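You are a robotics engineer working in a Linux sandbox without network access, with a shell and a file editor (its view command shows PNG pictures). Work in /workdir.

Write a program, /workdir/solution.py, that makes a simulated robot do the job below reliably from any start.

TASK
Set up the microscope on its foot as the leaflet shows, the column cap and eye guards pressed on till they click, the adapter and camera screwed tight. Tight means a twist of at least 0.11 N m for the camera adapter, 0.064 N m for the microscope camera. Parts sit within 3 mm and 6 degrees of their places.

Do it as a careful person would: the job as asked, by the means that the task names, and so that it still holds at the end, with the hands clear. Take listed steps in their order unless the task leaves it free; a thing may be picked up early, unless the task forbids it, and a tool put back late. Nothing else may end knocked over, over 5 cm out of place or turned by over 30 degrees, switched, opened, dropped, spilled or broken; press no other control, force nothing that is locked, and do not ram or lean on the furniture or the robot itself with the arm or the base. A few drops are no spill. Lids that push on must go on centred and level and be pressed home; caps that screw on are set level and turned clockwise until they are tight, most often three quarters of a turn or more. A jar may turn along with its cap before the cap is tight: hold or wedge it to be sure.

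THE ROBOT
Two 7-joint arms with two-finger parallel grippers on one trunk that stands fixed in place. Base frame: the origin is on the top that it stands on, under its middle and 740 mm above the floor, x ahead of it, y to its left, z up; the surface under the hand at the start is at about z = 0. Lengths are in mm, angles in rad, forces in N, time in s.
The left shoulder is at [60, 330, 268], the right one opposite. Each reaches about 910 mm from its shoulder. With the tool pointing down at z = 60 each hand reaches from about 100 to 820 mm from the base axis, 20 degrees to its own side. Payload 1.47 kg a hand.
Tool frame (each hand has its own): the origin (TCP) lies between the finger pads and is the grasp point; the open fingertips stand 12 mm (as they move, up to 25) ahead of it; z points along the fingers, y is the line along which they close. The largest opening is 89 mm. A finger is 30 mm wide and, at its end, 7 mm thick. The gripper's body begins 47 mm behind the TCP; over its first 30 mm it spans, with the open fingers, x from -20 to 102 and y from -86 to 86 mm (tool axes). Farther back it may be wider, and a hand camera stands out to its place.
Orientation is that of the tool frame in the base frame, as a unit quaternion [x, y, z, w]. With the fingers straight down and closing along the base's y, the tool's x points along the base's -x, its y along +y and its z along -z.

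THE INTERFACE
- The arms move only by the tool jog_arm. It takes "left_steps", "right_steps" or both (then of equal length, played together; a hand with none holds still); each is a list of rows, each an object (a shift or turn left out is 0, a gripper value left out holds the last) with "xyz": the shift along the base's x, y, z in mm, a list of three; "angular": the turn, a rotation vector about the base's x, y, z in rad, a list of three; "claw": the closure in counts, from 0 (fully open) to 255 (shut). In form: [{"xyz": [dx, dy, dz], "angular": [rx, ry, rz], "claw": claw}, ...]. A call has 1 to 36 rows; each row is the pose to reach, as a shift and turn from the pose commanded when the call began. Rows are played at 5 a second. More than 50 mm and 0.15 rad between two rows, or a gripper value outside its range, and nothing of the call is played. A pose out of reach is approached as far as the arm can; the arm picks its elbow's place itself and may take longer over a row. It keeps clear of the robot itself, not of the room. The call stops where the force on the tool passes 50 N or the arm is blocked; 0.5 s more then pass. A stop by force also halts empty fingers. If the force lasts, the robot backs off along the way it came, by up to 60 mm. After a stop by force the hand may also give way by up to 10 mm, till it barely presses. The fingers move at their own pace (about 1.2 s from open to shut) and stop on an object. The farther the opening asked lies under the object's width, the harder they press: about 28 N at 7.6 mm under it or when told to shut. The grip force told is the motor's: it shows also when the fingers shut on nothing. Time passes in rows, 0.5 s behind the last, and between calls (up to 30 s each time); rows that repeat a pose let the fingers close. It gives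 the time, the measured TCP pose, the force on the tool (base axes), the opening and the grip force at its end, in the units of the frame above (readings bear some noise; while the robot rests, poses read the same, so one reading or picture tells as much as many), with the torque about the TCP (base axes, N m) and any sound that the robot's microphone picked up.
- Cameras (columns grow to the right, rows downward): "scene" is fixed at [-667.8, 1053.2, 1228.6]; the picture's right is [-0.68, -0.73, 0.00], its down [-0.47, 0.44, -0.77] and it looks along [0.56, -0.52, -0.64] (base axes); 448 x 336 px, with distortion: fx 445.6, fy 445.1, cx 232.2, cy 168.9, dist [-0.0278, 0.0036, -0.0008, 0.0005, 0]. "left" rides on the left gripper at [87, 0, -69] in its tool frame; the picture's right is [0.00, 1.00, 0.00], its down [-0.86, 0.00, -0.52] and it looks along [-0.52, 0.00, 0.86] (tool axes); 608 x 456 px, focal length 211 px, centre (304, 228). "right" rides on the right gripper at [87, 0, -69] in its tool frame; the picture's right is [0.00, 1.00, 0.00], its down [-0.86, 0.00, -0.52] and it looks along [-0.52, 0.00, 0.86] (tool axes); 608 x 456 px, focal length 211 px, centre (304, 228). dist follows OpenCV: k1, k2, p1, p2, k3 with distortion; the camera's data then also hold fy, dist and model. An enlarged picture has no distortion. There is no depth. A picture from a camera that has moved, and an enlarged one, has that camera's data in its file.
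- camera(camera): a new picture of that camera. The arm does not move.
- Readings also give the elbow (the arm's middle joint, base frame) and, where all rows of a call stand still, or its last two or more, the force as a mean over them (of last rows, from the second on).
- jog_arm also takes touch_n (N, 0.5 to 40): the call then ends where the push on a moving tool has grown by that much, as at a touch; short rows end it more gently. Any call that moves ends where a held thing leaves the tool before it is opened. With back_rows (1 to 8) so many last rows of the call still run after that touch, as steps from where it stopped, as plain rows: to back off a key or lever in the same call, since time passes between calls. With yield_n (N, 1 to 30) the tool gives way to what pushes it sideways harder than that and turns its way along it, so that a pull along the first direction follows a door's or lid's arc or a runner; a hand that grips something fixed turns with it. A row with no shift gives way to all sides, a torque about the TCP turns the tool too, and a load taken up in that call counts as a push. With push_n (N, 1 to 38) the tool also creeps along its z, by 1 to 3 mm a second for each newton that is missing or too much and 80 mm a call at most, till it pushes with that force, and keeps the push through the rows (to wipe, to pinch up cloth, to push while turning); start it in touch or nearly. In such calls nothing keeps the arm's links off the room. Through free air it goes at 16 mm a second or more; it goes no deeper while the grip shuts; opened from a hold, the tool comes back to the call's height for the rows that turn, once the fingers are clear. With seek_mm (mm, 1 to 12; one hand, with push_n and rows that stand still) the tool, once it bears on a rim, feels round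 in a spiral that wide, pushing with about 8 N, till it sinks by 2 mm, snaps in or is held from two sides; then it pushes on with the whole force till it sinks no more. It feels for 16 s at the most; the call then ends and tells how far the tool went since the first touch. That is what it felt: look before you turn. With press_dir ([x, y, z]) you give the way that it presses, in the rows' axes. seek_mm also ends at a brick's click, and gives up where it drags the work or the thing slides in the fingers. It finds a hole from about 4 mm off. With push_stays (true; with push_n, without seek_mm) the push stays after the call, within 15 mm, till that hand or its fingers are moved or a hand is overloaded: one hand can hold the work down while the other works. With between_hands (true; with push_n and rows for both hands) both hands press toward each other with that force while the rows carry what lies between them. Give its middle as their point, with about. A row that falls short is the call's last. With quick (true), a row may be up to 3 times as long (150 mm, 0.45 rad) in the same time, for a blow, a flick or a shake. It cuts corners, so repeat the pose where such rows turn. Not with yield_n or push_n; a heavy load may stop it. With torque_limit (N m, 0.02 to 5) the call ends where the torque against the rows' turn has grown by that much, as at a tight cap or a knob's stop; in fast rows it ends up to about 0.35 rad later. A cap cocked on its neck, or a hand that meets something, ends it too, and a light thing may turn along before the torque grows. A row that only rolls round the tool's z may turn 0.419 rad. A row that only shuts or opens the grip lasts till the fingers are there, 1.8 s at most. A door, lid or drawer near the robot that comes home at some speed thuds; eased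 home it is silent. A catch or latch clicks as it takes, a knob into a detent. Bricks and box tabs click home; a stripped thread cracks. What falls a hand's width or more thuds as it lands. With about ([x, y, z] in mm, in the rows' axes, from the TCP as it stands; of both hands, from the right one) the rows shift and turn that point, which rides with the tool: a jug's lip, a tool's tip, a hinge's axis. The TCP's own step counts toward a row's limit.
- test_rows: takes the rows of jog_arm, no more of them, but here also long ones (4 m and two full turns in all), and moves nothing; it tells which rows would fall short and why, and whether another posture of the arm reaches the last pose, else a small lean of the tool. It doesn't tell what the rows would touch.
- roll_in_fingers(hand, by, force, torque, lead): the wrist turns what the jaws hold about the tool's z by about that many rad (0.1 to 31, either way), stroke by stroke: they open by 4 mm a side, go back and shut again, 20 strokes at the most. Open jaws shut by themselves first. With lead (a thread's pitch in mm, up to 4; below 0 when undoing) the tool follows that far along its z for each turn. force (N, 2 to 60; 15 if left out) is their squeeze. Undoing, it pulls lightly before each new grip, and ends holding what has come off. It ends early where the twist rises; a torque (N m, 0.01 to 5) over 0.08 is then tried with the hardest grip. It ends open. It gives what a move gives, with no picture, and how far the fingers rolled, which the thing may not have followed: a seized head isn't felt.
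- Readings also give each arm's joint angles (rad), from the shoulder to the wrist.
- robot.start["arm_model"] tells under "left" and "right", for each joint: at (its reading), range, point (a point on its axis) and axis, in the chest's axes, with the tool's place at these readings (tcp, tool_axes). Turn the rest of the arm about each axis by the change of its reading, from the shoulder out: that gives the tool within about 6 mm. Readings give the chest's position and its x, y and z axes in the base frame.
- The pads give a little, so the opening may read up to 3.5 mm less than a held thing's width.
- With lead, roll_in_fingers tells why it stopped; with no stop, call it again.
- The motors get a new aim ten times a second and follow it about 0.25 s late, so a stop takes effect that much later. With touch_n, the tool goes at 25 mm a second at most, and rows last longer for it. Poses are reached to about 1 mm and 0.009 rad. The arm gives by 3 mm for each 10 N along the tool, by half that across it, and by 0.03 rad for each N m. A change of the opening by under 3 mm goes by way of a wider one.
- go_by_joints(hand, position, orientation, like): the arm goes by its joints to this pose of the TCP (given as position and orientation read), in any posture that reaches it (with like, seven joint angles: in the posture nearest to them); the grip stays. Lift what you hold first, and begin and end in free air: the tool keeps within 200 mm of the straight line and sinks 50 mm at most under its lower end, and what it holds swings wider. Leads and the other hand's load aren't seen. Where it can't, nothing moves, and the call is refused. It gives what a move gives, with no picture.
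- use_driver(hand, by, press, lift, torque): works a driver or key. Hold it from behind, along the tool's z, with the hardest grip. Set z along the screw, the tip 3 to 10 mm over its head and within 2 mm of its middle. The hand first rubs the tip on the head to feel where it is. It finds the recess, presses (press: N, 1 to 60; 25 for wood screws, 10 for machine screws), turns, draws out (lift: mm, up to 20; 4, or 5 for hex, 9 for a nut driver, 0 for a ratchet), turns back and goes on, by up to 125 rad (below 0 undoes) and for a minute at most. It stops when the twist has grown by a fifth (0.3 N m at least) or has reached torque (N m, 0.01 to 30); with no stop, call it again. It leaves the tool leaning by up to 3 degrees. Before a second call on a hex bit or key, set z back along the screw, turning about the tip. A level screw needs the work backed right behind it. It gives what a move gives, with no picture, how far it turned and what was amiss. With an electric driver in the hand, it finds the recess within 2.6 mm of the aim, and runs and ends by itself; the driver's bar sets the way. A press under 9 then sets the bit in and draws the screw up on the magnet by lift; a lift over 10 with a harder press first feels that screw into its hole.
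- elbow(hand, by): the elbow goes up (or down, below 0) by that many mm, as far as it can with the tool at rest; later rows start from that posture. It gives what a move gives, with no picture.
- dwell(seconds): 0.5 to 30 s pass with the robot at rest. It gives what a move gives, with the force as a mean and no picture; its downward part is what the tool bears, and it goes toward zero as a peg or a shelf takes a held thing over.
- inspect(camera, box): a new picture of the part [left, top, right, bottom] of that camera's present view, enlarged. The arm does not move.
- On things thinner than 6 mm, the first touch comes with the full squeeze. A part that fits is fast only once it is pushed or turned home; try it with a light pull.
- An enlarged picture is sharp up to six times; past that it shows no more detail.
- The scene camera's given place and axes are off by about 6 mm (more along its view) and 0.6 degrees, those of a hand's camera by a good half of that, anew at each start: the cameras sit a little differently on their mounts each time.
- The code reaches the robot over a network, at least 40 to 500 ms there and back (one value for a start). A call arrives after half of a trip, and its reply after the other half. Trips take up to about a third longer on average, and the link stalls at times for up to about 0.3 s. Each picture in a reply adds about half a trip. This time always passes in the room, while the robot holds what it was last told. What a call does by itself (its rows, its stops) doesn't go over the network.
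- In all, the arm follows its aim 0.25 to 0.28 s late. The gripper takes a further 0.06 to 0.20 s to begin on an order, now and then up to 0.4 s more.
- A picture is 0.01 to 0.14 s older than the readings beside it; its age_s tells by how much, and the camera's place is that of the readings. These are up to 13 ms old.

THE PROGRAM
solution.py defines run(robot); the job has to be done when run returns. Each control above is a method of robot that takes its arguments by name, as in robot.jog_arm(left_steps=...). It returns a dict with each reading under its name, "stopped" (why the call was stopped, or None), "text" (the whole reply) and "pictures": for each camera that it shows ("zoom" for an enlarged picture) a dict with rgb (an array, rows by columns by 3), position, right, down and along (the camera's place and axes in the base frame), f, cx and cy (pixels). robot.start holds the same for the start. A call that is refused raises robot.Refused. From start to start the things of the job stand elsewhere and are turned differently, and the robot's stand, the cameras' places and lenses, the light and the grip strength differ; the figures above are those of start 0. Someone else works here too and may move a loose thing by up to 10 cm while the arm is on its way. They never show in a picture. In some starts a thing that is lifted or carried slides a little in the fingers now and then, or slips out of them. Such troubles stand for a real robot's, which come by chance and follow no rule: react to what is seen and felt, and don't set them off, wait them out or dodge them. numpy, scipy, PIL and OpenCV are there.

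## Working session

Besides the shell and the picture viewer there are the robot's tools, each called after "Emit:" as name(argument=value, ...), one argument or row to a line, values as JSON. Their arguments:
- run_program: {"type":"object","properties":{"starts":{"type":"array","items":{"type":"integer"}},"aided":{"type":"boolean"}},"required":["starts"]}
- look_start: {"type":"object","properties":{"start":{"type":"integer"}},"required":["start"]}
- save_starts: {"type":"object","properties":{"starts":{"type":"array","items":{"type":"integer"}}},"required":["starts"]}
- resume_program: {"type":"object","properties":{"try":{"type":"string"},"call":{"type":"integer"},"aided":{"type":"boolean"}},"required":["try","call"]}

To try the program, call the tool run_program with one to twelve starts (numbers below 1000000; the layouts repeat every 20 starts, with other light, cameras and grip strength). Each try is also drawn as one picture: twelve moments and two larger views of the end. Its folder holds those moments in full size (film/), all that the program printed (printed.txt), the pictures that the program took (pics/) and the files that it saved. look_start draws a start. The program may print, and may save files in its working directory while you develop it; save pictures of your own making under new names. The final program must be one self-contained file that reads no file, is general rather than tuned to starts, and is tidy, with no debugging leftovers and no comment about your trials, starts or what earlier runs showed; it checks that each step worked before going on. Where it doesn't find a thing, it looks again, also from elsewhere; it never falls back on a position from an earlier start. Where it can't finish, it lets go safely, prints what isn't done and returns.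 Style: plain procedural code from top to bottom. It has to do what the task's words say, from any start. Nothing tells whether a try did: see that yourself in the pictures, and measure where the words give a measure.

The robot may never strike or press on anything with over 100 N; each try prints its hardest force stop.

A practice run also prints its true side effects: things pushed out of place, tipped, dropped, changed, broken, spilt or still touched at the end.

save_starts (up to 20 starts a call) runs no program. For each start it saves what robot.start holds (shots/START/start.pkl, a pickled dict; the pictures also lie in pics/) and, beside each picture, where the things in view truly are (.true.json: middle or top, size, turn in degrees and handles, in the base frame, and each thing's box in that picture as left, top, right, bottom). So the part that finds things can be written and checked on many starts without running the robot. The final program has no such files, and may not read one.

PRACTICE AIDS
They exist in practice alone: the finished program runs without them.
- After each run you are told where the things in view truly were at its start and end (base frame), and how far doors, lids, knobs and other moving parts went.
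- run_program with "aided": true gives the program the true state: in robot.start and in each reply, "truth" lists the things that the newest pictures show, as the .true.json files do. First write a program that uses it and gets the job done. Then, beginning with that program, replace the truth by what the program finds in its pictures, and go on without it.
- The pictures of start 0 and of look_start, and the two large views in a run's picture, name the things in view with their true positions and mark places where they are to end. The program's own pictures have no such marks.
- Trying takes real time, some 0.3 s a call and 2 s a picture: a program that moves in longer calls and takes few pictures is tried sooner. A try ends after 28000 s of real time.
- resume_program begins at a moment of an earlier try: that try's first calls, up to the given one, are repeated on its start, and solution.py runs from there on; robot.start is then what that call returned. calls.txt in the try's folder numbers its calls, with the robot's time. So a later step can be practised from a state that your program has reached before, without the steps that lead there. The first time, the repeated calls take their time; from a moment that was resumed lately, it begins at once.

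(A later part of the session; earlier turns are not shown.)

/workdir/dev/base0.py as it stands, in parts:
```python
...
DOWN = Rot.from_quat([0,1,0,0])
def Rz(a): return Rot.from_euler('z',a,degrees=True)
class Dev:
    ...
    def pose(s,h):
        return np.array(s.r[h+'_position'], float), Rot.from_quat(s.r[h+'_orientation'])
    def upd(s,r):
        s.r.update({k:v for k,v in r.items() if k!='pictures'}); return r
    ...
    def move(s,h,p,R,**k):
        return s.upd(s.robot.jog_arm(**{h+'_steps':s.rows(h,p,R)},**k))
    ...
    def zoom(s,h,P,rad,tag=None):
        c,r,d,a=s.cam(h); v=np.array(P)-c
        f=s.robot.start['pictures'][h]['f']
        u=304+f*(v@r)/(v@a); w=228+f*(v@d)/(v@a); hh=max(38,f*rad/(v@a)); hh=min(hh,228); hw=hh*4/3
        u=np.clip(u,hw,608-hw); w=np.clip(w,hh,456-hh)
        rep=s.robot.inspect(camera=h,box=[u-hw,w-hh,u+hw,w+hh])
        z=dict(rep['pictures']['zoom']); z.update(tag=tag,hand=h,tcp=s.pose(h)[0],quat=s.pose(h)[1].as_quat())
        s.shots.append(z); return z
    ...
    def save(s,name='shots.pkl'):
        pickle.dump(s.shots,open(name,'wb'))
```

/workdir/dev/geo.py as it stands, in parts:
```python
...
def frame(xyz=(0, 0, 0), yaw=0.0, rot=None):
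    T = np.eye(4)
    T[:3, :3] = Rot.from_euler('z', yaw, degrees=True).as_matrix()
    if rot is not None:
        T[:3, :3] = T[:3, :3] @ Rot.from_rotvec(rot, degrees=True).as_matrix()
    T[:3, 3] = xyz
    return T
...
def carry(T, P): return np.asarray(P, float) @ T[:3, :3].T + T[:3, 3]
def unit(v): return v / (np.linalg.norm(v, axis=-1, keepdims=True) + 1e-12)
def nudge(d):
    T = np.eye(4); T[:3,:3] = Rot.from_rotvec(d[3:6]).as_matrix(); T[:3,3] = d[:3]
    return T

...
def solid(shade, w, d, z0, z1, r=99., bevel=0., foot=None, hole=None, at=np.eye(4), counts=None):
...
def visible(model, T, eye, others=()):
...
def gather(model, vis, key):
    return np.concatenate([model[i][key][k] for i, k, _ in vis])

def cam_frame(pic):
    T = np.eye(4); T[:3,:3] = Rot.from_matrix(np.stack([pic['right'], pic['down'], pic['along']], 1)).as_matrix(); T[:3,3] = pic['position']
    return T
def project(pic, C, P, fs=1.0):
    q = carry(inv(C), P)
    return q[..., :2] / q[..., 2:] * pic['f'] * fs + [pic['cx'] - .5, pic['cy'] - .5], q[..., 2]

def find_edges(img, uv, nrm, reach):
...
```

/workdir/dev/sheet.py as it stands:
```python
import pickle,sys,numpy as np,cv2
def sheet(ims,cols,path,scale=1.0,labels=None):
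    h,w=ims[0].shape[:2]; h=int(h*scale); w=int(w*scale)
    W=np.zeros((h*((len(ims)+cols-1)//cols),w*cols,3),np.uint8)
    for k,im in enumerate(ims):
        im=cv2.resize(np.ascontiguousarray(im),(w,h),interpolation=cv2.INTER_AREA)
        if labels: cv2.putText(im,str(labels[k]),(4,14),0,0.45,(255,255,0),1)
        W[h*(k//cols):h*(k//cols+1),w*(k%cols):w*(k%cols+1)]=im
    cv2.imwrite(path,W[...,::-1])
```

View /workdir/v/o.png

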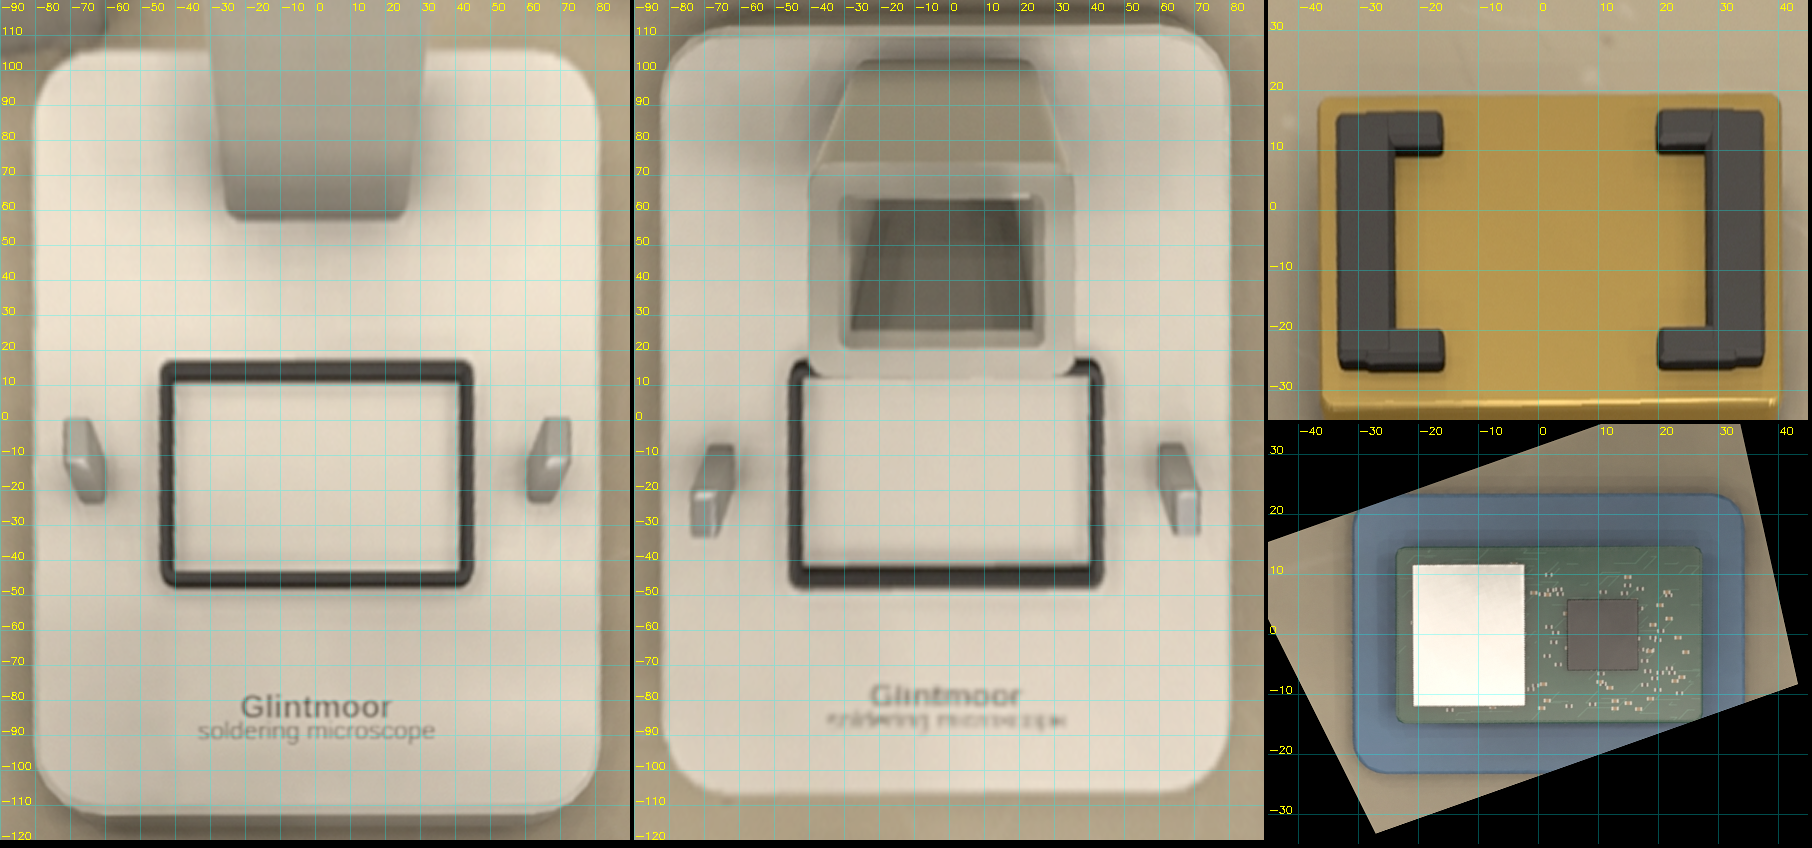

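```bash
cd /workdir; cat > dev/calib.py <<'E'
import sys; sys.path.insert(0,'dev')
from grid import *
import geo
from sheet import sheet
class Builder:
    def __init__(s,fn): s.fn=fn
    def __call__(s,p,like=None):
        it=iter(like) if like else None
        def S(*a,**k): return solid(*a,counts=next(it)['counts'] if it else None,**k)
        return s.fn(type('P',(),p),S)
def prep(s):
    if 'img' not in s: s['img']=cv2.GaussianBlur(s['rgb'].astype(np.float32),(0,0),0.9)
    return s['img']
def fingers():
    return [([solid('k',34,40,-50,13,r=1,at=frame((0,sg*63,0)))],np.eye(4)) for sg in (1,-1)]+[([solid('k',60,170,-90,-44,r=1)],np.eye(4))]
def joint(obs,cams,free_cam,reaches,verbose=True):
    """obs: list of dict(fn,p,free,pose(4x4),posefree(list idx),shots). cams: hand->6 vec"""
    for reach in reaches:
        cols={}; 
        def col(k): return cols.setdefault(k,len(cols))
        rows=[]
        for oi,o in enumerate(obs):
            B=Builder(o['fn']); m=B(o['p'])
            dm={k:B({**o['p'],k:o['p'][k]+0.02},m) for k in o['free']}
            for s in o['shots']:
                C0=cam_frame(s); C=C0@nudge(cams[s['hand']]); T=o['pose']@s.get('rel',np.eye(4)) if 'held' not in s else s['held']@o['pose']
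                TC=frame(s['tcp']); TC[:3,:3]=Rot.from_quat(s['quat']).as_matrix()
                vis=visible(m,T,C[:3,3],[(f,TC@U) for f,U in fingers()]+s.get('others',[]))
                P=gather(m,vis,'P'); t=gather(m,vis,'t')
                uv,z=project(s,C,carry(T,P)); u2,_=project(s,C,carry(T,P+t*0.1))
                tt=unit(u2-uv); n=np.stack([-tt[:,1],tt[:,0]],1)
                ok=(uv[:,0]>4)&(uv[:,0]<603)&(uv[:,1]>4)&(uv[:,1]<451)
                if ok.sum()<5: continue
                sc=s['f']/np.median(z)
                off,w=find_edges(prep(s),uv,n,max(reach*sc,1.5)); w=w*ok
                w=w/(1+(off/max(reach*sc*0.4,0.6))**2)
                J={}
                def dv(P2,T2,C2,e): return ((project(s,C2,carry(T2,P2))[0]-uv)*n).sum(1)/e
                for k in o['free']: J[col((o.get('share',oi),k))]=dv(gather(dm[k],vis,'P'),T,C,0.02)
                for i in o['posefree']:
                    e=np.zeros(6); e[i]=1e-2 if i<3 else 1e-4
                    J[col((oi,i))]=dv(P,T@nudge(e),C,e[i])*(1 if i<3 else 0.01)
                if s['hand'] in free_cam:
                  for i in range(6):
                    e=np.zeros(6); e[i]=1e-2 if i<3 else 1e-4
                    J[col((s['hand'],i))]=dv(P,T,C0@nudge(cams[s['hand']]+e),e[i])*(1 if i<3 else 0.003)
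                rows.append((J,off,w)); s['dbg']=(uv,n,off,w); s['res']=np.sqrt((w*off**2).sum()/w.sum())/sc
        N=len(cols); H=np.eye(N)*3; g=np.zeros(N)
        for J,off,w in rows:
            idx=list(J); A=np.stack([J[i] for i in idx],1)
            H[np.ix_(idx,idx)]+=A.T@(A*w[:,None]); g[idx]+=A.T@(w*off)
        x=np.linalg.solve(H,g)
        for oi,o in enumerate(obs):
            for k in o['free']:
                if (o.get('share',oi),k) in cols: o['p'][k]+=x[cols[(o.get('share',oi),k)]]
            e=np.zeros(6)
            for i in o['posefree']:
                if (oi,i) in cols: e[i]=x[cols[(oi,i)]]*(1 if i<3 else 0.01)
            o['pose']=o['pose']@nudge(e)
        for h in free_cam:
            cams[h]=cams[h]+np.array([x[cols[(h,i)]]*(1 if i<3 else 0.003) for i in range(6)])
    if verbose:
        for o in obs:
            print(o['fn'].__name__,np.round(o['pose'][:3,3],2),np.round(Rot.from_matrix(o['pose'][:3,:3]).as_euler('ZYX',degrees=True),2),{k:round(float(v),2) for k,v in o['p'].items() if k in o['free']},np.round([s.get('res',0) for s in o['shots']],2))
        for h in free_cam: print(h,np.round(cams[h][:3],2),np.round(np.degrees(cams[h][3:]),3))
def draw(s):
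    im=(255*(s['rgb']/255.)**0.7).astype(np.uint8).copy()
    uv,n,off,w=s['dbg']
    for p,ww in zip(uv,w):
        cv2.circle(im,tuple((p*16).astype(int)),14,(0,255,0) if ww>0.15 else (255,0,0),-1,cv2.LINE_AA,4)
    return im[::-1,::-1]
E
cat > dev/models0.py <<'E'
from geo import *
def foot(p,S):
    return [S('white',164,220,0,p.h,p.r,p.b,0),
      S('white',p.sw,p.sd,p.h,78,p.sr,p.sb,0,hole=(p.hw,p.hd,0.3,p.lead,60),at=frame((0,p.sy,0))),
      S('black',p.fw,p.fd,p.h,p.fh,p.fr,p.fb,0,hole=(p.iw,p.id,.3,p.fl,p.fh-p.h),at=frame((0,p.fy,0)))]+\
      [S('metal',p.pw,p.pd,p.h,p.ph,1,1,0,at=frame((s*p.px,p.py,0))) for s in (1,-1)]
P_foot=dict(h=14,r=18,b=2,sw=52,sd=42,sr=4,sb=0.5,hw=37,hd=27,lead=2,sy=82,fw=90,fd=64,fh=17,fr=3,fb=.6,iw=81.5,id=55.5,fl=.8,fy=-15,pw=8,pd=13,ph=26,px=65,py=-15)
def clamp(p,S):
    return [S('yellow',80,54,0,p.h,p.r,p.b,p.b)]+[S('black',p.jw,p.jd,p.h,15,1,.5,0,at=frame((s*p.jx,0,0))) for s in (1,-1)]+\
      [S('black',p.ew,p.ed,p.h,15,1,.5,0,at=frame((s*p.ex,t*p.ey,0))) for s in (1,-1) for t in (1,-1)]
P_clamp=dict(h=12,r=3,b=1,jw=9.5,jd=42,jx=31.5,ew=12,ed=6,ex=24,ey=18.5)
E
cat > dev/c1.py <<'E'
from calib import *
from models0 import *
S=pickle.load(open('runs/006_start0/shots.pkl','rb'))
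def sh(i): return [s for s in S if s['tag'][0]==i and s['tag'][1]!='wide']
cams={'left':np.zeros(6),'right':np.zeros(6)}
obs=[dict(fn=foot,p=dict(P_foot),free=[],pose=frame((370,150,0),-90),posefree=[],shots=sh(0)),
     dict(fn=clamp,p=dict(P_clamp),free=[],pose=frame((391,311,0),-48),posefree=[],shots=sh(1))]
joint(obs,cams,['left'],[8,6,5,4,3,3,2,2])
for o in obs: o['free']=[k for k in o['p'] if k not in ('sb','fb','fl')]; o['posefree']=[0,1,5]
joint(obs,cams,['left'],[2,2,1.5,1.5,1,1,1,.7,.7,.5,.5])
sheet([draw(s) for o in obs for s in o['shots'][:4]],4,'v/o.png',0.8)
pickle.dump(cams,open('dev/cams0.pkl','wb'))
E
cd /workdir; time PYTHONPATH=dev python3 dev/c1.py
```

```text
Traceback (most recent call last):
  File "/workdir/dev/c1.py", line 1, in <module>
    from calib import *
  File "/workdir/dev/calib.py", line 2, in <module>
    from grid import *
  File "/workdir/dev/grid.py", line 2, in <module>
    from geo import *
  File "/workdir/dev/geo.py", line 1, in <module>
    import numpy as np, cv2
ModuleNotFoundError: No module named 'cv2'

real	0m0.288s
user	0m0.358s
sys	0m0.020s
```

View /workdir/v/o.png

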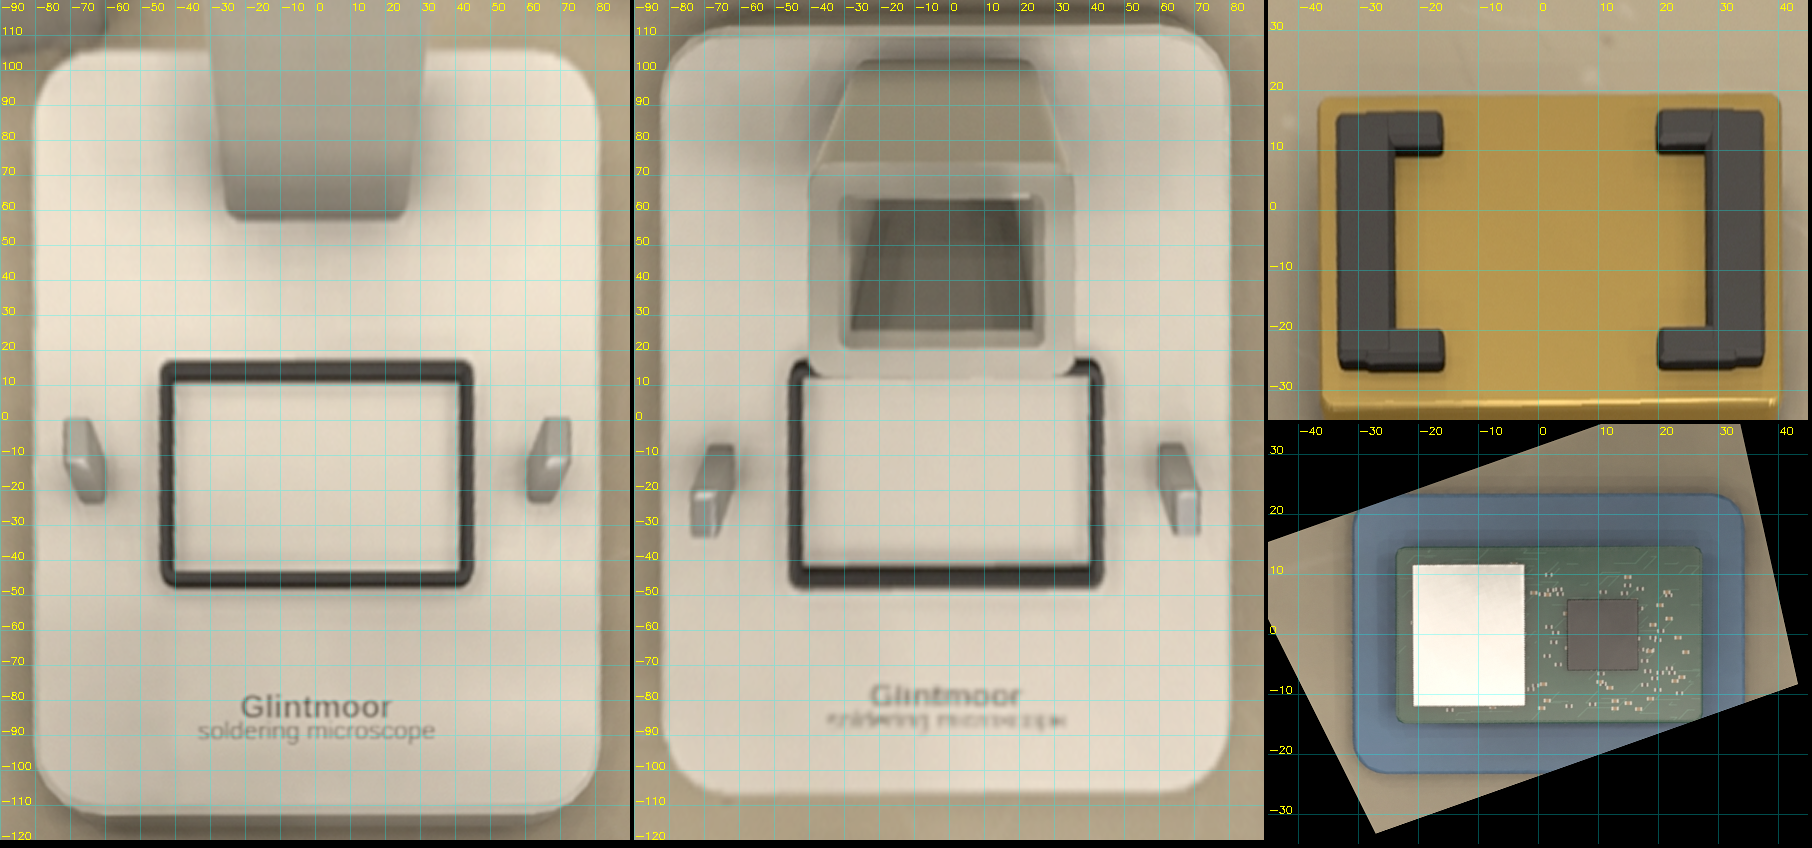

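```bash
cd /workdir; time python3 dev/c1.py
```

```text
foot [370. 150.   0.] [-90.   0.   0.] {} [0.79 0.84 0.91 0.71 0.87]
clamp [391. 311.   0.] [-48.   0.   0.] {} [0.43 0.69 0.68 0.68 0.47]
left [ 1.86  1.11 -3.19] [-0.231 -0.13   0.076]
foot [370.96 150.07   0.  ] [-89.92   0.     0.  ] {'h': 18.6, 'r': 20.45, 'b': 1.94, 'sw': 52.98, 'sd': 42.64, 'sr': 5.62, 'hw': 36.06, 'hd': 26.22, 'lead': 1.65, 'sy': 80.14, 'fw': 90.13, 'fd': 64.39, 'fh': 19.06, 'fr': 5.27, 'iw': 80.13, 'id': 54.61, 'fy': -15.22, 'pw': 7.84, 'pd': 13.68, 'ph': 31.31, 'px': 64.03, 'py': -14.9} [0.39 0.34 0.42 0.34 0.4 ]
clamp [392.43 310.71   0.  ] [-47.6   0.    0. ] {'h': 13.09, 'r': 3.19, 'b': 0.66, 'jw': 10.27, 'jd': 42.75, 'jx': 31.49, 'ew': 10.14, 'ed': 6.12, 'ex': 23.13, 'ey': 18.44} [0.19 0.2  0.21 0.19 0.25]
left [-0.71  2.86 -2.26] [-0.093  0.378  0.152]
real	0m12.293s
user	0m13.231s
sys	0m0.468s
```

View /workdir/v/o.png

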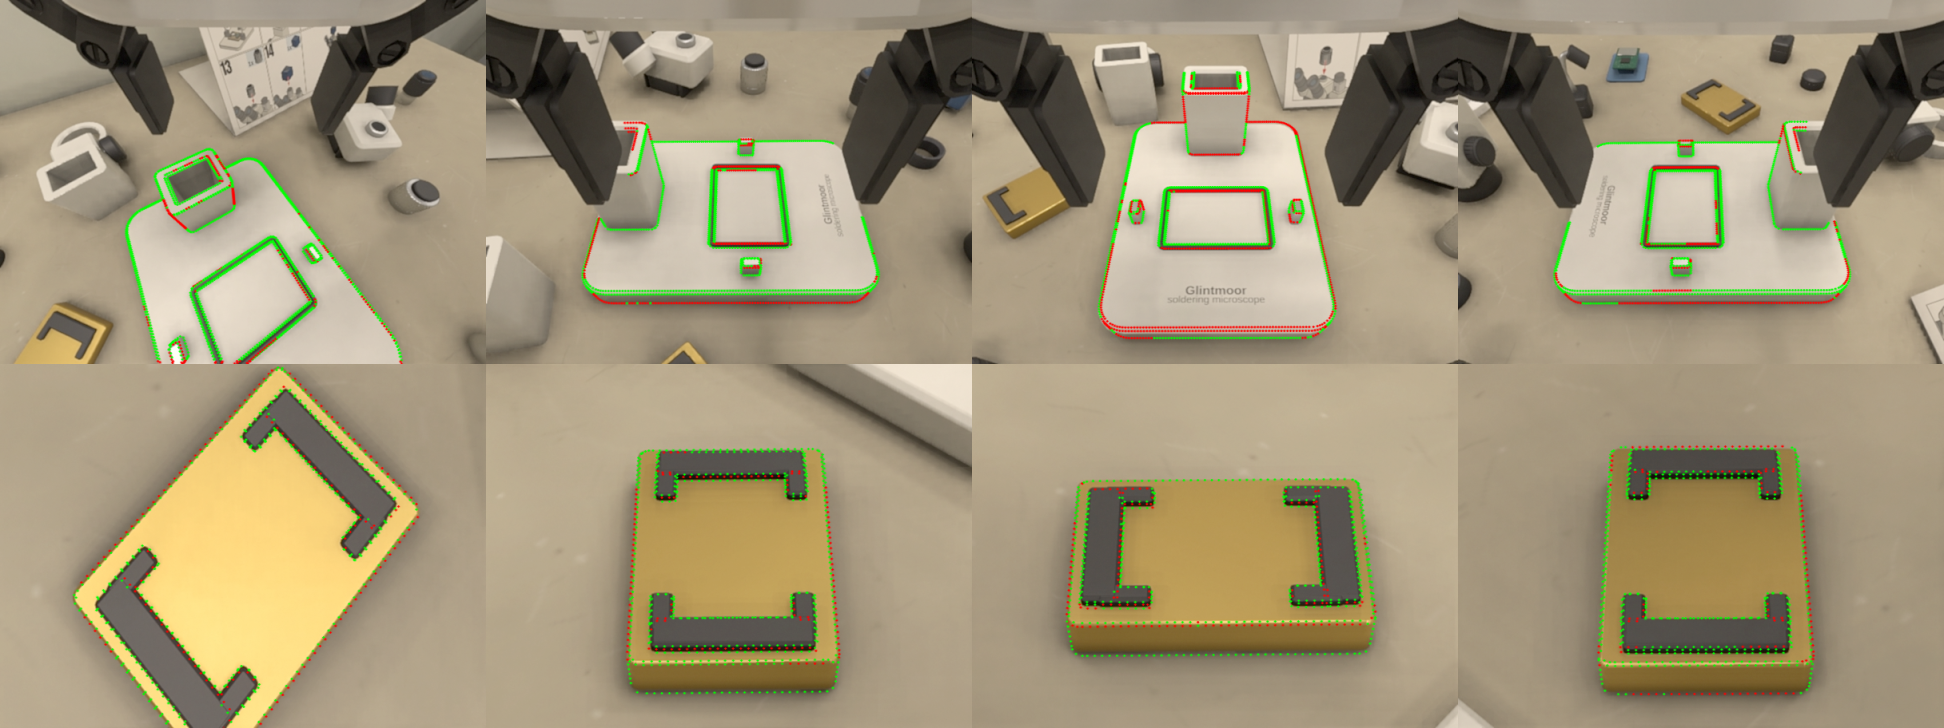

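```bash
cd /workdir; python3 - <<'E'
import re
s=open('dev/calib.py').read()
s=s.replace("C0=cam_frame(s); C=","C0=cam_frame(s)@nudge(s.get('own',np.zeros(6))); C=")
s=s.replace("def joint(obs,cams,free_cam,reaches,verbose=True):","def joint(obs,cams,free_cam,reaches,verbose=True,own=0):")
s=s.replace("                rows.append((J,off,w))","""                if own:
                  for i in range(6):
                    e=np.zeros(6); e[i]=1e-2 if i<3 else 1e-4
                    J[col((id(s),i))]=dv(P,T,C0@nudge(cams[s['hand']]+e),e[i])*(1 if i<3 else 0.003)
                rows.append((J,off,w))""")
s=s.replace("        x=np.linalg.solve(H,g)","""        if own:
          for o in obs:
            for s in o['shots']:
              for i in range(6):
                if (id(s),i) in cols:
                  c=cols[(id(s),i)]; H[c,c]+=own; g[c]-=own*s.get('own',np.zeros(6))[i]/(1 if i<3 else 0.003)
        x=np.linalg.solve(H,g)
        if own:
          for o in obs:
            for s in o['shots']:
              if (id(s),0) in cols: s['own']=s.get('own',np.zeros(6))+np.array([x[cols[(id(s),i)]]*(1 if i<3 else 0.003) for i in range(6)])""")
s=s.replace("        for h in free_cam: print","""            if own>0 and verbose>1:
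                for s in o['shots']: print('    ',s['tag'],np.round(s['own'][:3],2),np.round(np.degrees(s['own'][3:]),2))
        for h in free_cam: print""")
open('dev/calib.py','w').write(s)
E
cat > dev/c1.py <<'E'
from calib import *
from models0 import *
S=pickle.load(open('runs/006_start0/shots.pkl','rb'))
def sh(i): return [s for s in S if s['tag'][0]==i and s['tag'][1]!='wide']
cams={'left':np.zeros(6),'right':np.zeros(6)}
P_foot.update(h=16,fh=19,sy=80,ph=30,px=64,r=20); P_clamp.update(jw=10,ew=10,ex=23.5)
obs=[dict(fn=foot,p=dict(P_foot),free=[],pose=frame((370,150,0),-90),posefree=[],shots=sh(0)),
     dict(fn=clamp,p=dict(P_clamp),free=[],pose=frame((391,311,0),-48),posefree=[],shots=sh(1))]
joint(obs,cams,['left'],[8,6,5,4,3,3,2,2],own=10,verbose=2)
for o in obs: o['free']=[k for k in o['p'] if k not in ('sb','fb','fl')]; o['posefree']=[0,1,5]
joint(obs,cams,['left'],[3,3,2,2,1.5,1.5,1,1,1,.7,.7,.5,.5],own=10,verbose=2)
sheet([draw(s) for o in obs for s in o['shots'][:4]],4,'v/o.png',0.8)
pickle.dump(cams,open('dev/cams0.pkl','wb'))
for s in sh(0)+sh(1):
    TC=frame(s['tcp']); TC[:3,:3]=Rot.from_quat(s['quat']).as_matrix(); M=inv(TC)@cam_frame(s); print(np.round(M[:3,3],2),np.round(M[:3,2],4),s['age_s'])
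E
time python3 dev/c1.py
```

```text
foot [370. 150.   0.] [-90.   0.   0.] {} [0.47 0.5  0.54 0.52 0.54]
     (0, 'microscope foot', 0, 0) [-0.45 -0.56  0.96] [ 0.09 -0.04 -0.1 ]
     (0, 'microscope foot', 0, 45) [-0.61 -0.25  0.76] [ 0.1  -0.13 -0.06]
     (0, 'microscope foot', 90, 45) [-0.62  0.09  0.32] [-0.03 -0.01 -0.09]
     (0, 'microscope foot', 180, 45) [ 0.52 -0.23  0.75] [ 0.07  0.12 -0.09]
     (0, 'microscope foot', 270, 45) [-0.06  0.42  1.11] [ 0.04  0.01 -0.07]
clamp [391. 311.   0.] [-48.   0.   0.] {} [0.39 0.42 0.48 0.38 0.45]
     (1, 'board clamp', 0, 0) [-0.15  0.1  -1.3 ] [ 0.08 -0.07  0.07]
     (1, 'board clamp', 0, 45) [-0.24  0.1  -0.21] [ 0.06 -0.09  0.08]
     (1, 'board clamp', 90, 45) [ 0.68 -0.25 -1.04] [-0.02  0.15  0.11]
     (1, 'board clamp', 180, 45) [ 0.84  0.53 -0.14] [-0.23  0.03  0.08]
     (1, 'board clamp', 270, 45) [ 0.06  0.16 -1.17] [-0.13  0.03  0.06]
left [ 1.39  2.66 -1.56] [ 0.036 -0.061  0.226]
foot [370.26 150.28   0.  ] [-89.91   0.     0.  ] {'h': 17.83, 'r': 16.44, 'b': 0.2, 'sw': 54.08, 'sd': 43.83, 'sr': 6.42, 'hw': 37.01, 'hd': 25.89, 'lead': 1.91, 'sy': 81.51, 'fw': 91.41, 'fd': 64.9, 'fh': 18.81, 'fr': 5.63, 'iw': 82.13, 'id': 55.68, 'fy': -15.33, 'pw': 8.03, 'pd': 13.95, 'ph': 30.91, 'px': 65.22, 'py': -15.14} [0.25 0.31 0.28 0.3  0.27]
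     (0, 'microscope foot', 0, 0) [0.1  0.9  0.92] [-0.08  0.03  0.03]
     (0, 'microscope foot', 0, 45) [-0.61 -1.34  0.24] [ 0.   -0.08 -0.01]
     (0, 'microscope foot', 90, 45) [-0.25 -0.14 -0.31] [-0.06 -0.02 -0.03]
     (0, 'microscope foot', 180, 45) [ 0.65 -0.82  0.8 ] [-0.06  0.07  0.01]
     (0, 'microscope foot', 270, 45) [-0.06 -0.7   0.37] [-0.09 -0.05 -0.  ]
clamp [391.77 310.46   0.  ] [-47.5   0.    0. ] {'h': 12.65, 'r': 2.06, 'b': 0.17, 'jw': 10.48, 'jd': 43.27, 'jx': 31.84, 'ew': 9.76, 'ed': 6.21, 'ex': 23.18, 'ey': 18.68} [0.19 0.21 0.18 0.19 0.19]
     (1, 'board clamp', 0, 0) [-0.01  1.88 -1.74] [-0.11 -0.01  0.01]
     (1, 'board clamp', 0, 45) [-0.38  0.15 -0.27] [ 0.16 -0.07  0.02]
     (1, 'board clamp', 90, 45) [ 0.1  -0.41  0.32] [ 0.11  0.04 -0.02]
     (1, 'board clamp', 180, 45) [0.29 0.59 0.11] [ 0.08  0.04 -0.  ]
     (1, 'board clamp', 270, 45) [ 0.16 -0.15 -0.47] [ 0.04  0.05 -0.  ]
left [ 0.48  1.67 -5.32] [-0.233  0.109  0.029]
[ 86.     0.36 -68.84] [-5.180e-01 -2.000e-04  8.554e-01] 0.097
[ 86.9    0.73 -68.88] [-0.5176  0.0015  0.8556] 0.122
[ 86.87   0.34 -67.45] [-5.177e-01  6.000e-04  8.556e-01] 0.118
[ 86.7  -0.9 -69.4] [-0.5169 -0.0011  0.8561] 0.115
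[ 8.718e+01 -6.000e-02 -6.825e+01] [-5.174e-01 -2.000e-04  8.558e-01] 0.109
[ 85.51   0.14 -68.97] [-5.166e-01  3.000e-04  8.563e-01] 0.105
[ 86.08   0.54 -68.92] [-5.188e-01  5.000e-04  8.549e-01] 0.102
[ 86.05  -0.83 -68.94] [-5.180e-01  1.000e-04  8.554e-01] 0.095
[ 87.5   -0.81 -68.72] [-5.164e-01  4.000e-04  8.563e-01] 0.096
[ 86.72   0.4  -67.92] [-0.5176 -0.0023  0.8556] 0.126
real	0m14.761s
user	0m15.917s
sys	0m0.451s
```

```bash
cd /workdir; cat dev/base0.py - > solution.py <<'E'
import time
def run(robot):
    d=Dev(robot)
    log=open('log.txt','w')
    h='left'; c=np.array([272,405,13.5])
    rng=np.random.default_rng(0)
    def rep(tag):
        z=d.zoom(h,c,32,tag); p,R=d.pose(h)
        z['q']=d.r[h+'_joint angles']
        print(tag,p,np.round(R.inv().apply(z['position']-p),2),np.round(R.inv().apply(z['along']),4),round(time.time()-t0,1),file=log)
    t0=time.time()
    k=0
    for a in (0,40,80,120,60,0,-40,-80,-120,-60):
        for z,th in ((90,15),(170,40)):
            u=np.array([np.cos(np.radians(a)),np.sin(np.radians(a)),0])
            p=c-u*(z+69-c[2])*np.tan(np.radians(th))+u*87; p[2]=z
            d.move(h,p,Rz(a)*DOWN)
            rep((k,a,z,0))
            if k<4:
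                d.upd(robot.dwell(seconds=1)); rep((k,a,z,1))
                d.move(h,p+[0,0,1],Rz(a)*DOWN); rep((k,a,z,2))
            k+=1
    d.save()
E
```

```text
(no output)
```

Emit:
run_program(
  starts=[0],
  aided=true,
)

```text
start 0: the program ran to its end; ended at 44 s after 56 calls; force stops 0; side effects: none; picture: runs/007_start0/film.png
truly, at the start (base frame, mm): microscope foot middle [370.0, 150.0, 39.0], turned -90.0 degrees; board clamp middle [391.0, 311.0, 8.0], turned -48.0 degrees; practice board middle [272.0, 405.0, 14.0], turned -90.0 degrees; spot lamp middle [237.0, 310.0, 34.0], turned 9.0 degrees; spot lamp middle [472.0, 434.0, 34.0], turned 157.0 degrees; microscope column middle [628.0, 376.0, 97.0], turned 4.0 degrees; spacer sleeve middle [379.0, 538.0, 18.0], turned -127.0 degrees; focus bracket middle [575.0, 251.0, 32.0], turned 100.0 degrees; zoom body middle [153.0, 190.0, 48.0], turned 173.0 degrees; prism head middle [443.0, -68.0, 35.0], turned 63.0 degrees; microscope eyepiece middle [225.0, 5.0, 25.0], turned -176.0 degrees; microscope eyepiece middle [452.0, -213.0, 25.0], turned 121.0 degrees; column cap middle [509.0, 363.0, 7.0], turned -41.0 degrees; eye guard middle [175.0, 74.0, 7.0], turned 180.0 degrees; eye guard middle [134.0, -257.0, 7.0], turned -137.0 degrees; camera adapter middle [341.0, -53.0, 18.0], turned -91.0 degrees
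truly, at the end (base frame, mm): microscope foot middle [370.0, 150.0, 39.0], turned -90.0 degrees; board clamp middle [391.0, 311.0, 8.0], turned -48.0 degrees; practice board middle [272.0, 405.0, 14.0], turned -90.0 degrees; spot lamp middle [237.0, 310.0, 34.0], turned 9.0 degrees; spot lamp middle [472.0, 434.0, 34.0], turned 157.0 degrees; microscope column middle [628.0, 376.0, 97.0], turned 4.0 degrees; spacer sleeve middle [379.0, 538.0, 18.0], turned -127.0 degrees; focus bracket middle [575.0, 251.0, 32.0], turned 100.0 degrees; zoom body middle [153.0, 190.0, 48.0], turned 173.0 degrees; prism head middle [443.0, -68.0, 35.0], turned 63.0 degrees; microscope eyepiece middle [225.0, 5.0, 25.0], turned -176.0 degrees; microscope eyepiece middle [452.0, -213.0, 25.0], turned 121.0 degrees; column cap middle [509.0, 363.0, 7.0], turned -41.0 degrees; eye guard middle [175.0, 74.0, 7.0], turned 180.0 degrees; eye guard middle [134.0, -257.0, 7.0], turned -137.0 degrees; camera adapter middle [341.0, -53.0, 18.0], turned -91.0 degrees
```

```bash
cd /workdir; d=$(ls -d runs/* | tail -1); cat $d/log.txt
```

```text
(0, 0, 90, 0) [320.6 404.   90.7] [ 86.18  -0.14 -68.76] [-5.188e-01  4.000e-04  8.549e-01] 4.6
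(0, 0, 90, 1) [320.8 404.1  90.9] [ 85.9   0.  -68.9] [-5.173e-01 -3.000e-04  8.558e-01] 8.0
(0, 0, 90, 2) [319.7 406.3  90.8] [ 86.   -0.3 -68.8] [-5.175e-01 -1.000e-04  8.557e-01] 10.6
(1, 0, 170, 0) [198.2 401.2 153.2] [ 85.52  -0.3  -68.94] [-0.5154  0.      0.857 ] 14.3
(1, 0, 170, 1) [198.3 401.2 153.3] [ 85.7  -0.2 -68.7] [-0.5175  0.      0.8557] 17.4
(1, 0, 170, 2) [198.3 401.2 153.3] [ 85.7  -0.3 -68.7] [-0.5175  0.      0.8557] 19.8
(2, 40, 90, 0) [309.4 438.6  88. ] [ 86.23  -0.3  -69.  ] [-0.5186 -0.0029  0.855 ] 23.3
(2, 40, 90, 1) [309.2 438.6  88.2] [ 85.95  -0.67 -69.06] [-5.178e-01  8.000e-04  8.555e-01] 27.4
(2, 40, 90, 2) [308.7 435.7  90.8] [ 86.27  -0.52 -68.82] [-5.171e-01 -3.000e-04  8.559e-01] 30.1
(3, 40, 170, 0) [237.2 374.8 141.4] [ 86.12  -0.78 -69.22] [-0.5158  0.0011  0.8566] 33.2
(3, 40, 170, 1) [237.2 374.9 141.3] [ 86.16  -0.74 -68.8 ] [-5.172e-01  5.000e-04  8.559e-01] 36.6
(3, 40, 170, 2) [237.2 374.9 141.4] [ 86.16  -0.74 -68.7 ] [-5.172e-01  5.000e-04  8.559e-01] 39.9
(4, 80, 90, 0) [240.4 381.2 136.7] [ 86.01  -1.08 -68.92] [-5.182e-01  1.000e-04  8.552e-01] 42.9
(5, 80, 170, 0) [240.4 381.2 137. ] [ 85.83  -1.   -68.94] [-0.5167 -0.0012  0.8561] 46.1
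(6, 120, 90, 0) [240.4 381.2 137. ] [ 86.01  -1.08 -68.72] [-5.188e-01 -3.000e-04  8.548e-01] 49.2
(7, 120, 170, 0) [240.4 381.2 137. ] [ 86.01  -1.08 -68.72] [-5.188e-01 -3.000e-04  8.548e-01] 51.9
(8, 60, 90, 0) [296.7 449.1  90.5] [ 86.65  -1.09 -68.39] [-5.192e-01  2.000e-04  8.547e-01] 55.3
(9, 60, 170, 0) [258.3 383.3 128.8] [ 86.08  -0.8  -69.1 ] [-0.5127  0.0009  0.8586] 58.0
(10, 0, 90, 0) [321.3 405.2  87.7] [ 85.71  -0.37 -68.94] [-5.184e-01  4.000e-04  8.551e-01] 61.9
(11, 0, 170, 0) [193.1 407.2 157.3] [ 85.39  -0.13 -69.41] [-5.149e-01  1.000e-04  8.573e-01] 66.2
(12, -40, 90, 0) [307.5 372.4  90.3] [ 85.91   0.32 -68.9 ] [-0.5186  0.0032  0.8551] 69.5
(13, -40, 170, 0) [197.  469.5 170. ] [ 85.82   0.15 -68.88] [-5.143e-01 -1.000e-04  8.576e-01] 72.7
(14, -80, 90, 0) [278.4 359.1  88.5] [ 86.62   0.77 -68.72] [-5.189e-01  2.000e-04  8.548e-01] 76.3
(15, -80, 170, 0) [253.3 505.6 169.8] [ 86.07   1.31 -68.92] [-5.168e-01 -4.000e-04  8.561e-01] 79.6
(16, -120, 90, 0) [250.1 362.6  91.7] [ 87.22   0.84 -68.96] [-5.176e-01  8.000e-04  8.557e-01] 83.4
(17, -120, 170, 0) [321.7 495.4 171.1] [ 86.93   0.94 -69.06] [-5.160e-01  2.000e-04  8.566e-01] 87.1
(18, -60, 90, 0) [296.3 362.6  88.7] [ 86.18   0.61 -68.51] [-5.194e-01  5.000e-04  8.546e-01] 91.1
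(19, -60, 170, 0) [222.1 493.2 172.3] [ 86.     0.74 -69.19] [-5.154e-01 -6.000e-04  8.570e-01] 94.5
```

```bash
cd /workdir; cat >> dev/models0.py <<'E'
def board(p,S):
    return [S('green',52,30,p.z0,p.z1,p.r),S('metal',p.sw,p.sd,p.z1,p.sz,.3,at=frame((p.sx,0,0))),S('black',p.cw,p.cw,p.z1,p.cz,.2,at=frame((p.cx,0,0)))]
P_board=dict(z0=12,z1=13.6,r=2,sw=19,sd=24,sz=15,sx=-13.5,cw=12,cz=14.6,cx=9.5)
E
cat > dev/c2.py <<'E'
from calib import *
from models0 import *
from scipy.optimize import least_squares
S=pickle.load(open('runs/007_start0/shots.pkl','rb'))
B=frame((272,405,0),-90)
# register the board plane to a reference rectified picture, collect plane points
sc=10
def rect(s,C,T=B):
    a=np.arange(-30,30,1/sc); b=np.arange(-19,19,1/sc); A,Bb=np.meshgrid(a,b)
    uv,_=project(s,C,carry(T,np.stack([A,Bb,A*0+13.6],-1)))
    return cv2.remap(s['rgb'][...,0].astype(np.float32),uv[...,0].astype(np.float32),uv[...,1].astype(np.float32),cv2.INTER_CUBIC)
def hp(x): return cv2.GaussianBlur(x,(0,0),1.5)-cv2.GaussianBlur(x,(0,0),6)
ref=hp(rect(S[0],cam_frame(S[0])))
obs=[]
pat=[(330,115),(500,110),(500,270),(400,290),(330,260),(420,90)]
for s in S:
    im=hp(rect(s,cam_frame(s))); im=np.pad(im,80)
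    r=cv2.matchTemplate(im,ref[70:310,300:540],cv2.TM_CCOEFF_NORMED); _,v,_,l=cv2.minMaxLoc(r); dx,dy=l[0]-80-300,l[1]-80-70
    if v<0.3: continue
    pts=[]
    for (x,y) in pat:
        w=im[y+dy+80-40:y+dy+80+40,x+dx+80-40:x+dx+80+40]
        r=cv2.matchTemplate(w,ref[y-28:y+28,x-28:x+28],cv2.TM_CCOEFF_NORMED); _,v,_,(i,j)=cv2.minMaxLoc(r)
        if v<0.5 or i in(0,24) or j in (0,24): pts.append([np.nan]*2); continue
        fx=.5*(r[j,i-1]-r[j,i+1])/(r[j,i-1]-2*r[j,i]+r[j,i+1]); fy=.5*(r[j-1,i]-r[j+1,i])/(r[j-1,i]-2*r[j,i]+r[j+1,i])
        P=[(x+dx+i+fx-12)/sc-30,(y+dy+j+fy-12)/sc-19,13.6]
        pts.append(project(s,cam_frame(s),carry(B,P))[0])
    obs.append((s,np.array(pts)))
print(len(obs))
M=np.eye(4); M[:3,:3]=Rot.from_matrix(np.array([[0,1,0],[-.8557,0,-.5174],[-.5174,0,.8557]]).T).as_matrix(); M[:3,3]=[87,0,-69]
def tcp(s):
    T=frame(s['tcp']); T[:3,:3]=Rot.from_quat(s['quat']).as_matrix(); return T
def mixed(s):
    C=cam_frame(s); C[:3,3]=s['tcp']+C[:3,:3]@M[:3,:3].T@M[:3,3]; return C
P0=np.array([carry(B,[x/sc-30,y/sc-19,13.6]) for x,y in pat])
for name,fn in (('pic',cam_frame),('tcp',lambda s:tcp(s)@M),('mixed',mixed)):
    def res(x,flat=True):
        P=P0.copy(); P[:,:2]+=x[6:].reshape(-1,2); out=[]
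        for s,u in obs:
            uv,z=project(s,fn(s)@nudge(x[:6]),P); out.append((uv-u)*z[:,None]/s['f'])
        return np.nan_to_num(np.array(out)).ravel() if flat else np.array(out)
    r=least_squares(res,np.zeros(18)); R=res(r.x,False)
    print(name,np.sqrt(np.nanmean(R**2)).round(3),r.x[:3].round(2),np.degrees(r.x[3:6]).round(3))
    print(np.round(np.nanmean(R,1),2).T)
print([s['tag'][0] for s,_ in obs])
E
python3 dev/c2.py
```

```text
28
pic 0.192 [ 0.73  1.91 -0.59] [-0.306  0.074  0.097]
[[-0.11 -0.15  0.13  0.15  0.02  0.1  -0.14 -0.13 -0.16 -0.04 -0.05 -0.05
   0.27  0.18  0.17  0.17  0.1  -0.38  0.09 -0.22 -0.24  0.1   0.09 -0.19
   0.11 -0.19  0.3   0.03]
 [-0.16 -0.2   0.19  0.12 -0.06 -0.06  0.14  0.01  0.19  0.12 -0.06 -0.07
  -0.26 -0.16 -0.18 -0.17 -0.16  0.63 -0.15 -0.21  0.03  0.55  0.   -0.18
   0.1  -0.18  0.01  0.13]]
tcp 0.146 [ 1.82  3.34 -1.42] [ 0.035 -0.204 -0.239]
[[ 0.01 -0.04 -0.04  0.06  0.02  0.   -0.05  0.09  0.    0.22  0.12  0.12
   0.06 -0.24 -0.11 -0.11 -0.03 -0.06 -0.08 -0.13  0.09 -0.05 -0.14  0.15
   0.08 -0.07  0.17 -0.04]
 [-0.36 -0.35 -0.06 -0.09  0.1   0.09  0.26  0.3   0.   -0.06 -0.16 -0.22
   0.11 -0.02  0.25  0.25 -0.1  -0.12  0.08 -0.24  0.18 -0.15 -0.07  0.22
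  -0.02 -0.05  0.12  0.05]]
mixed 0.148 [ 1.75  2.28 -0.77] [-0.25  -0.197 -0.312]
[[-0.06  0.02  0.04  0.07  0.03  0.01 -0.03  0.03  0.07  0.07  0.07  0.07
   0.05 -0.08 -0.09 -0.09 -0.02 -0.09 -0.03 -0.16 -0.13 -0.07 -0.1   0.2
   0.04 -0.14  0.23  0.05]
 [-0.4  -0.29 -0.01  0.08 -0.12 -0.12  0.23  0.32  0.07  0.08 -0.21 -0.27
  -0.08  0.01 -0.03 -0.02 -0.23  0.45  0.07  0.03  0.18  0.17 -0.07  0.01
   0.04 -0.09  0.06  0.14]]
[0, 0, 0, 1, 1, 1, 2, 2, 2, 3, 3, 3, 4, 5, 6, 7, 8, 9, 10, 11, 12, 13, 14, 15, 16, 17, 18, 19]
```

```bash
cd /workdir; cat >> dev/c2.py <<'E'
A=[];b=[]
for s in S+[s for s in pickle.load(open('runs/006_start0/shots.pkl','rb')) if s['hand']=='left']:
    R=cam_frame(s)[:3,:3]@M[:3,:3].T
    A.append(np.hstack([R,np.eye(3)])); b.append(s['position']-mixed(s)[:3,3])
x=np.linalg.lstsq(np.vstack(A),np.concatenate(b),rcond=1e-2)[0]; print(x.round(2))
print(np.round([bb-a@x for a,bb in zip(A,b)],1).T[:,::2])
print(np.round([s['tcp'] for s in S+[s for s in pickle.load(open('runs/006_start0/shots.pkl','rb')) if s['hand']=='left']]).T[:,::2].astype(int))
E
python3 dev/c2.py | tail -22
```

```text
  -0.08  0.01 -0.03 -0.02 -0.23  0.45  0.07  0.03  0.18  0.17 -0.07  0.01
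   0.04 -0.09  0.06  0.14]]
[0, 0, 0, 1, 1, 1, 2, 2, 2, 3, 3, 3, 4, 5, 6, 7, 8, 9, 10, 11, 12, 13, 14, 15, 16, 17, 18, 19]
[-0.36 -0.04  0.1   0.88 -0.12 -0.1 ]
[[-0.3 -0.2  0.1 -0.1 -0.3 -0.1  0.3  0.4  0.1  0.1  0.2 -0.1  0.2  0.
  -0.1 -0.   0.1  0.2  0.   0.3  0.2 -0.2  0.  -0.  -0.4  0.3  0.4  0.2
   0.3 -0.1 -0.1 -0.1 -0.2  0.1 -0.3  0.1  0.4  0.1  0.2 -0.6]
 [ 0.  -0.1 -0.1 -0.  -0.1 -0.1 -0.1 -0.2 -0.3 -0.2  0.1  0.1  0.2 -0.1
   0.   0.4  0.   0.2  0.1 -0.1  0.  -0.1 -0.1 -0.  -0.2  0.2 -0.2  0.
   0.2  0.2  0.4 -0.4 -0.4 -0.   0.1  0.3  0.3  0.2 -0.  -0. ]
 [ 0.1  0.  -0.1  0.3 -0.  -0.   0.2  0.1 -0.2  0.2  0.2  0.1  0.2 -0.1
   0.1  0.1  0.5  0.1  0.3 -0.2  0.3 -0.2 -0.2  0.5  0.   0.2 -0.1  0.2
   0.5 -0.4  0.1 -0.6 -0.1 -0.   0.   0.1  0.1  0.   0.3 -0.3]]
[[321 320 198 309 309 237 240 240 297 321 308 278 250 296 446 369 370 479
  314 465 356 270 272 324 250 224 557 543 437 636 451 441 317 606 484 200
  162 145 596 433]
 [404 406 401 439 436 375 381 381 449 405 372 359 363 363 108 232  66 304
  398 226 434 512 298 300 224 395 455 597 353 262 586 621 457  76 236 118
  264 117 370 277]
 [ 91  91 153  88  91 141 137 137  90  88  90  88  92  89 139 141 139 228
  141 140 142 142 140 139 138 140 229 231 140 232 141 139 141 231 141 140
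  259 141 231 140]]
```

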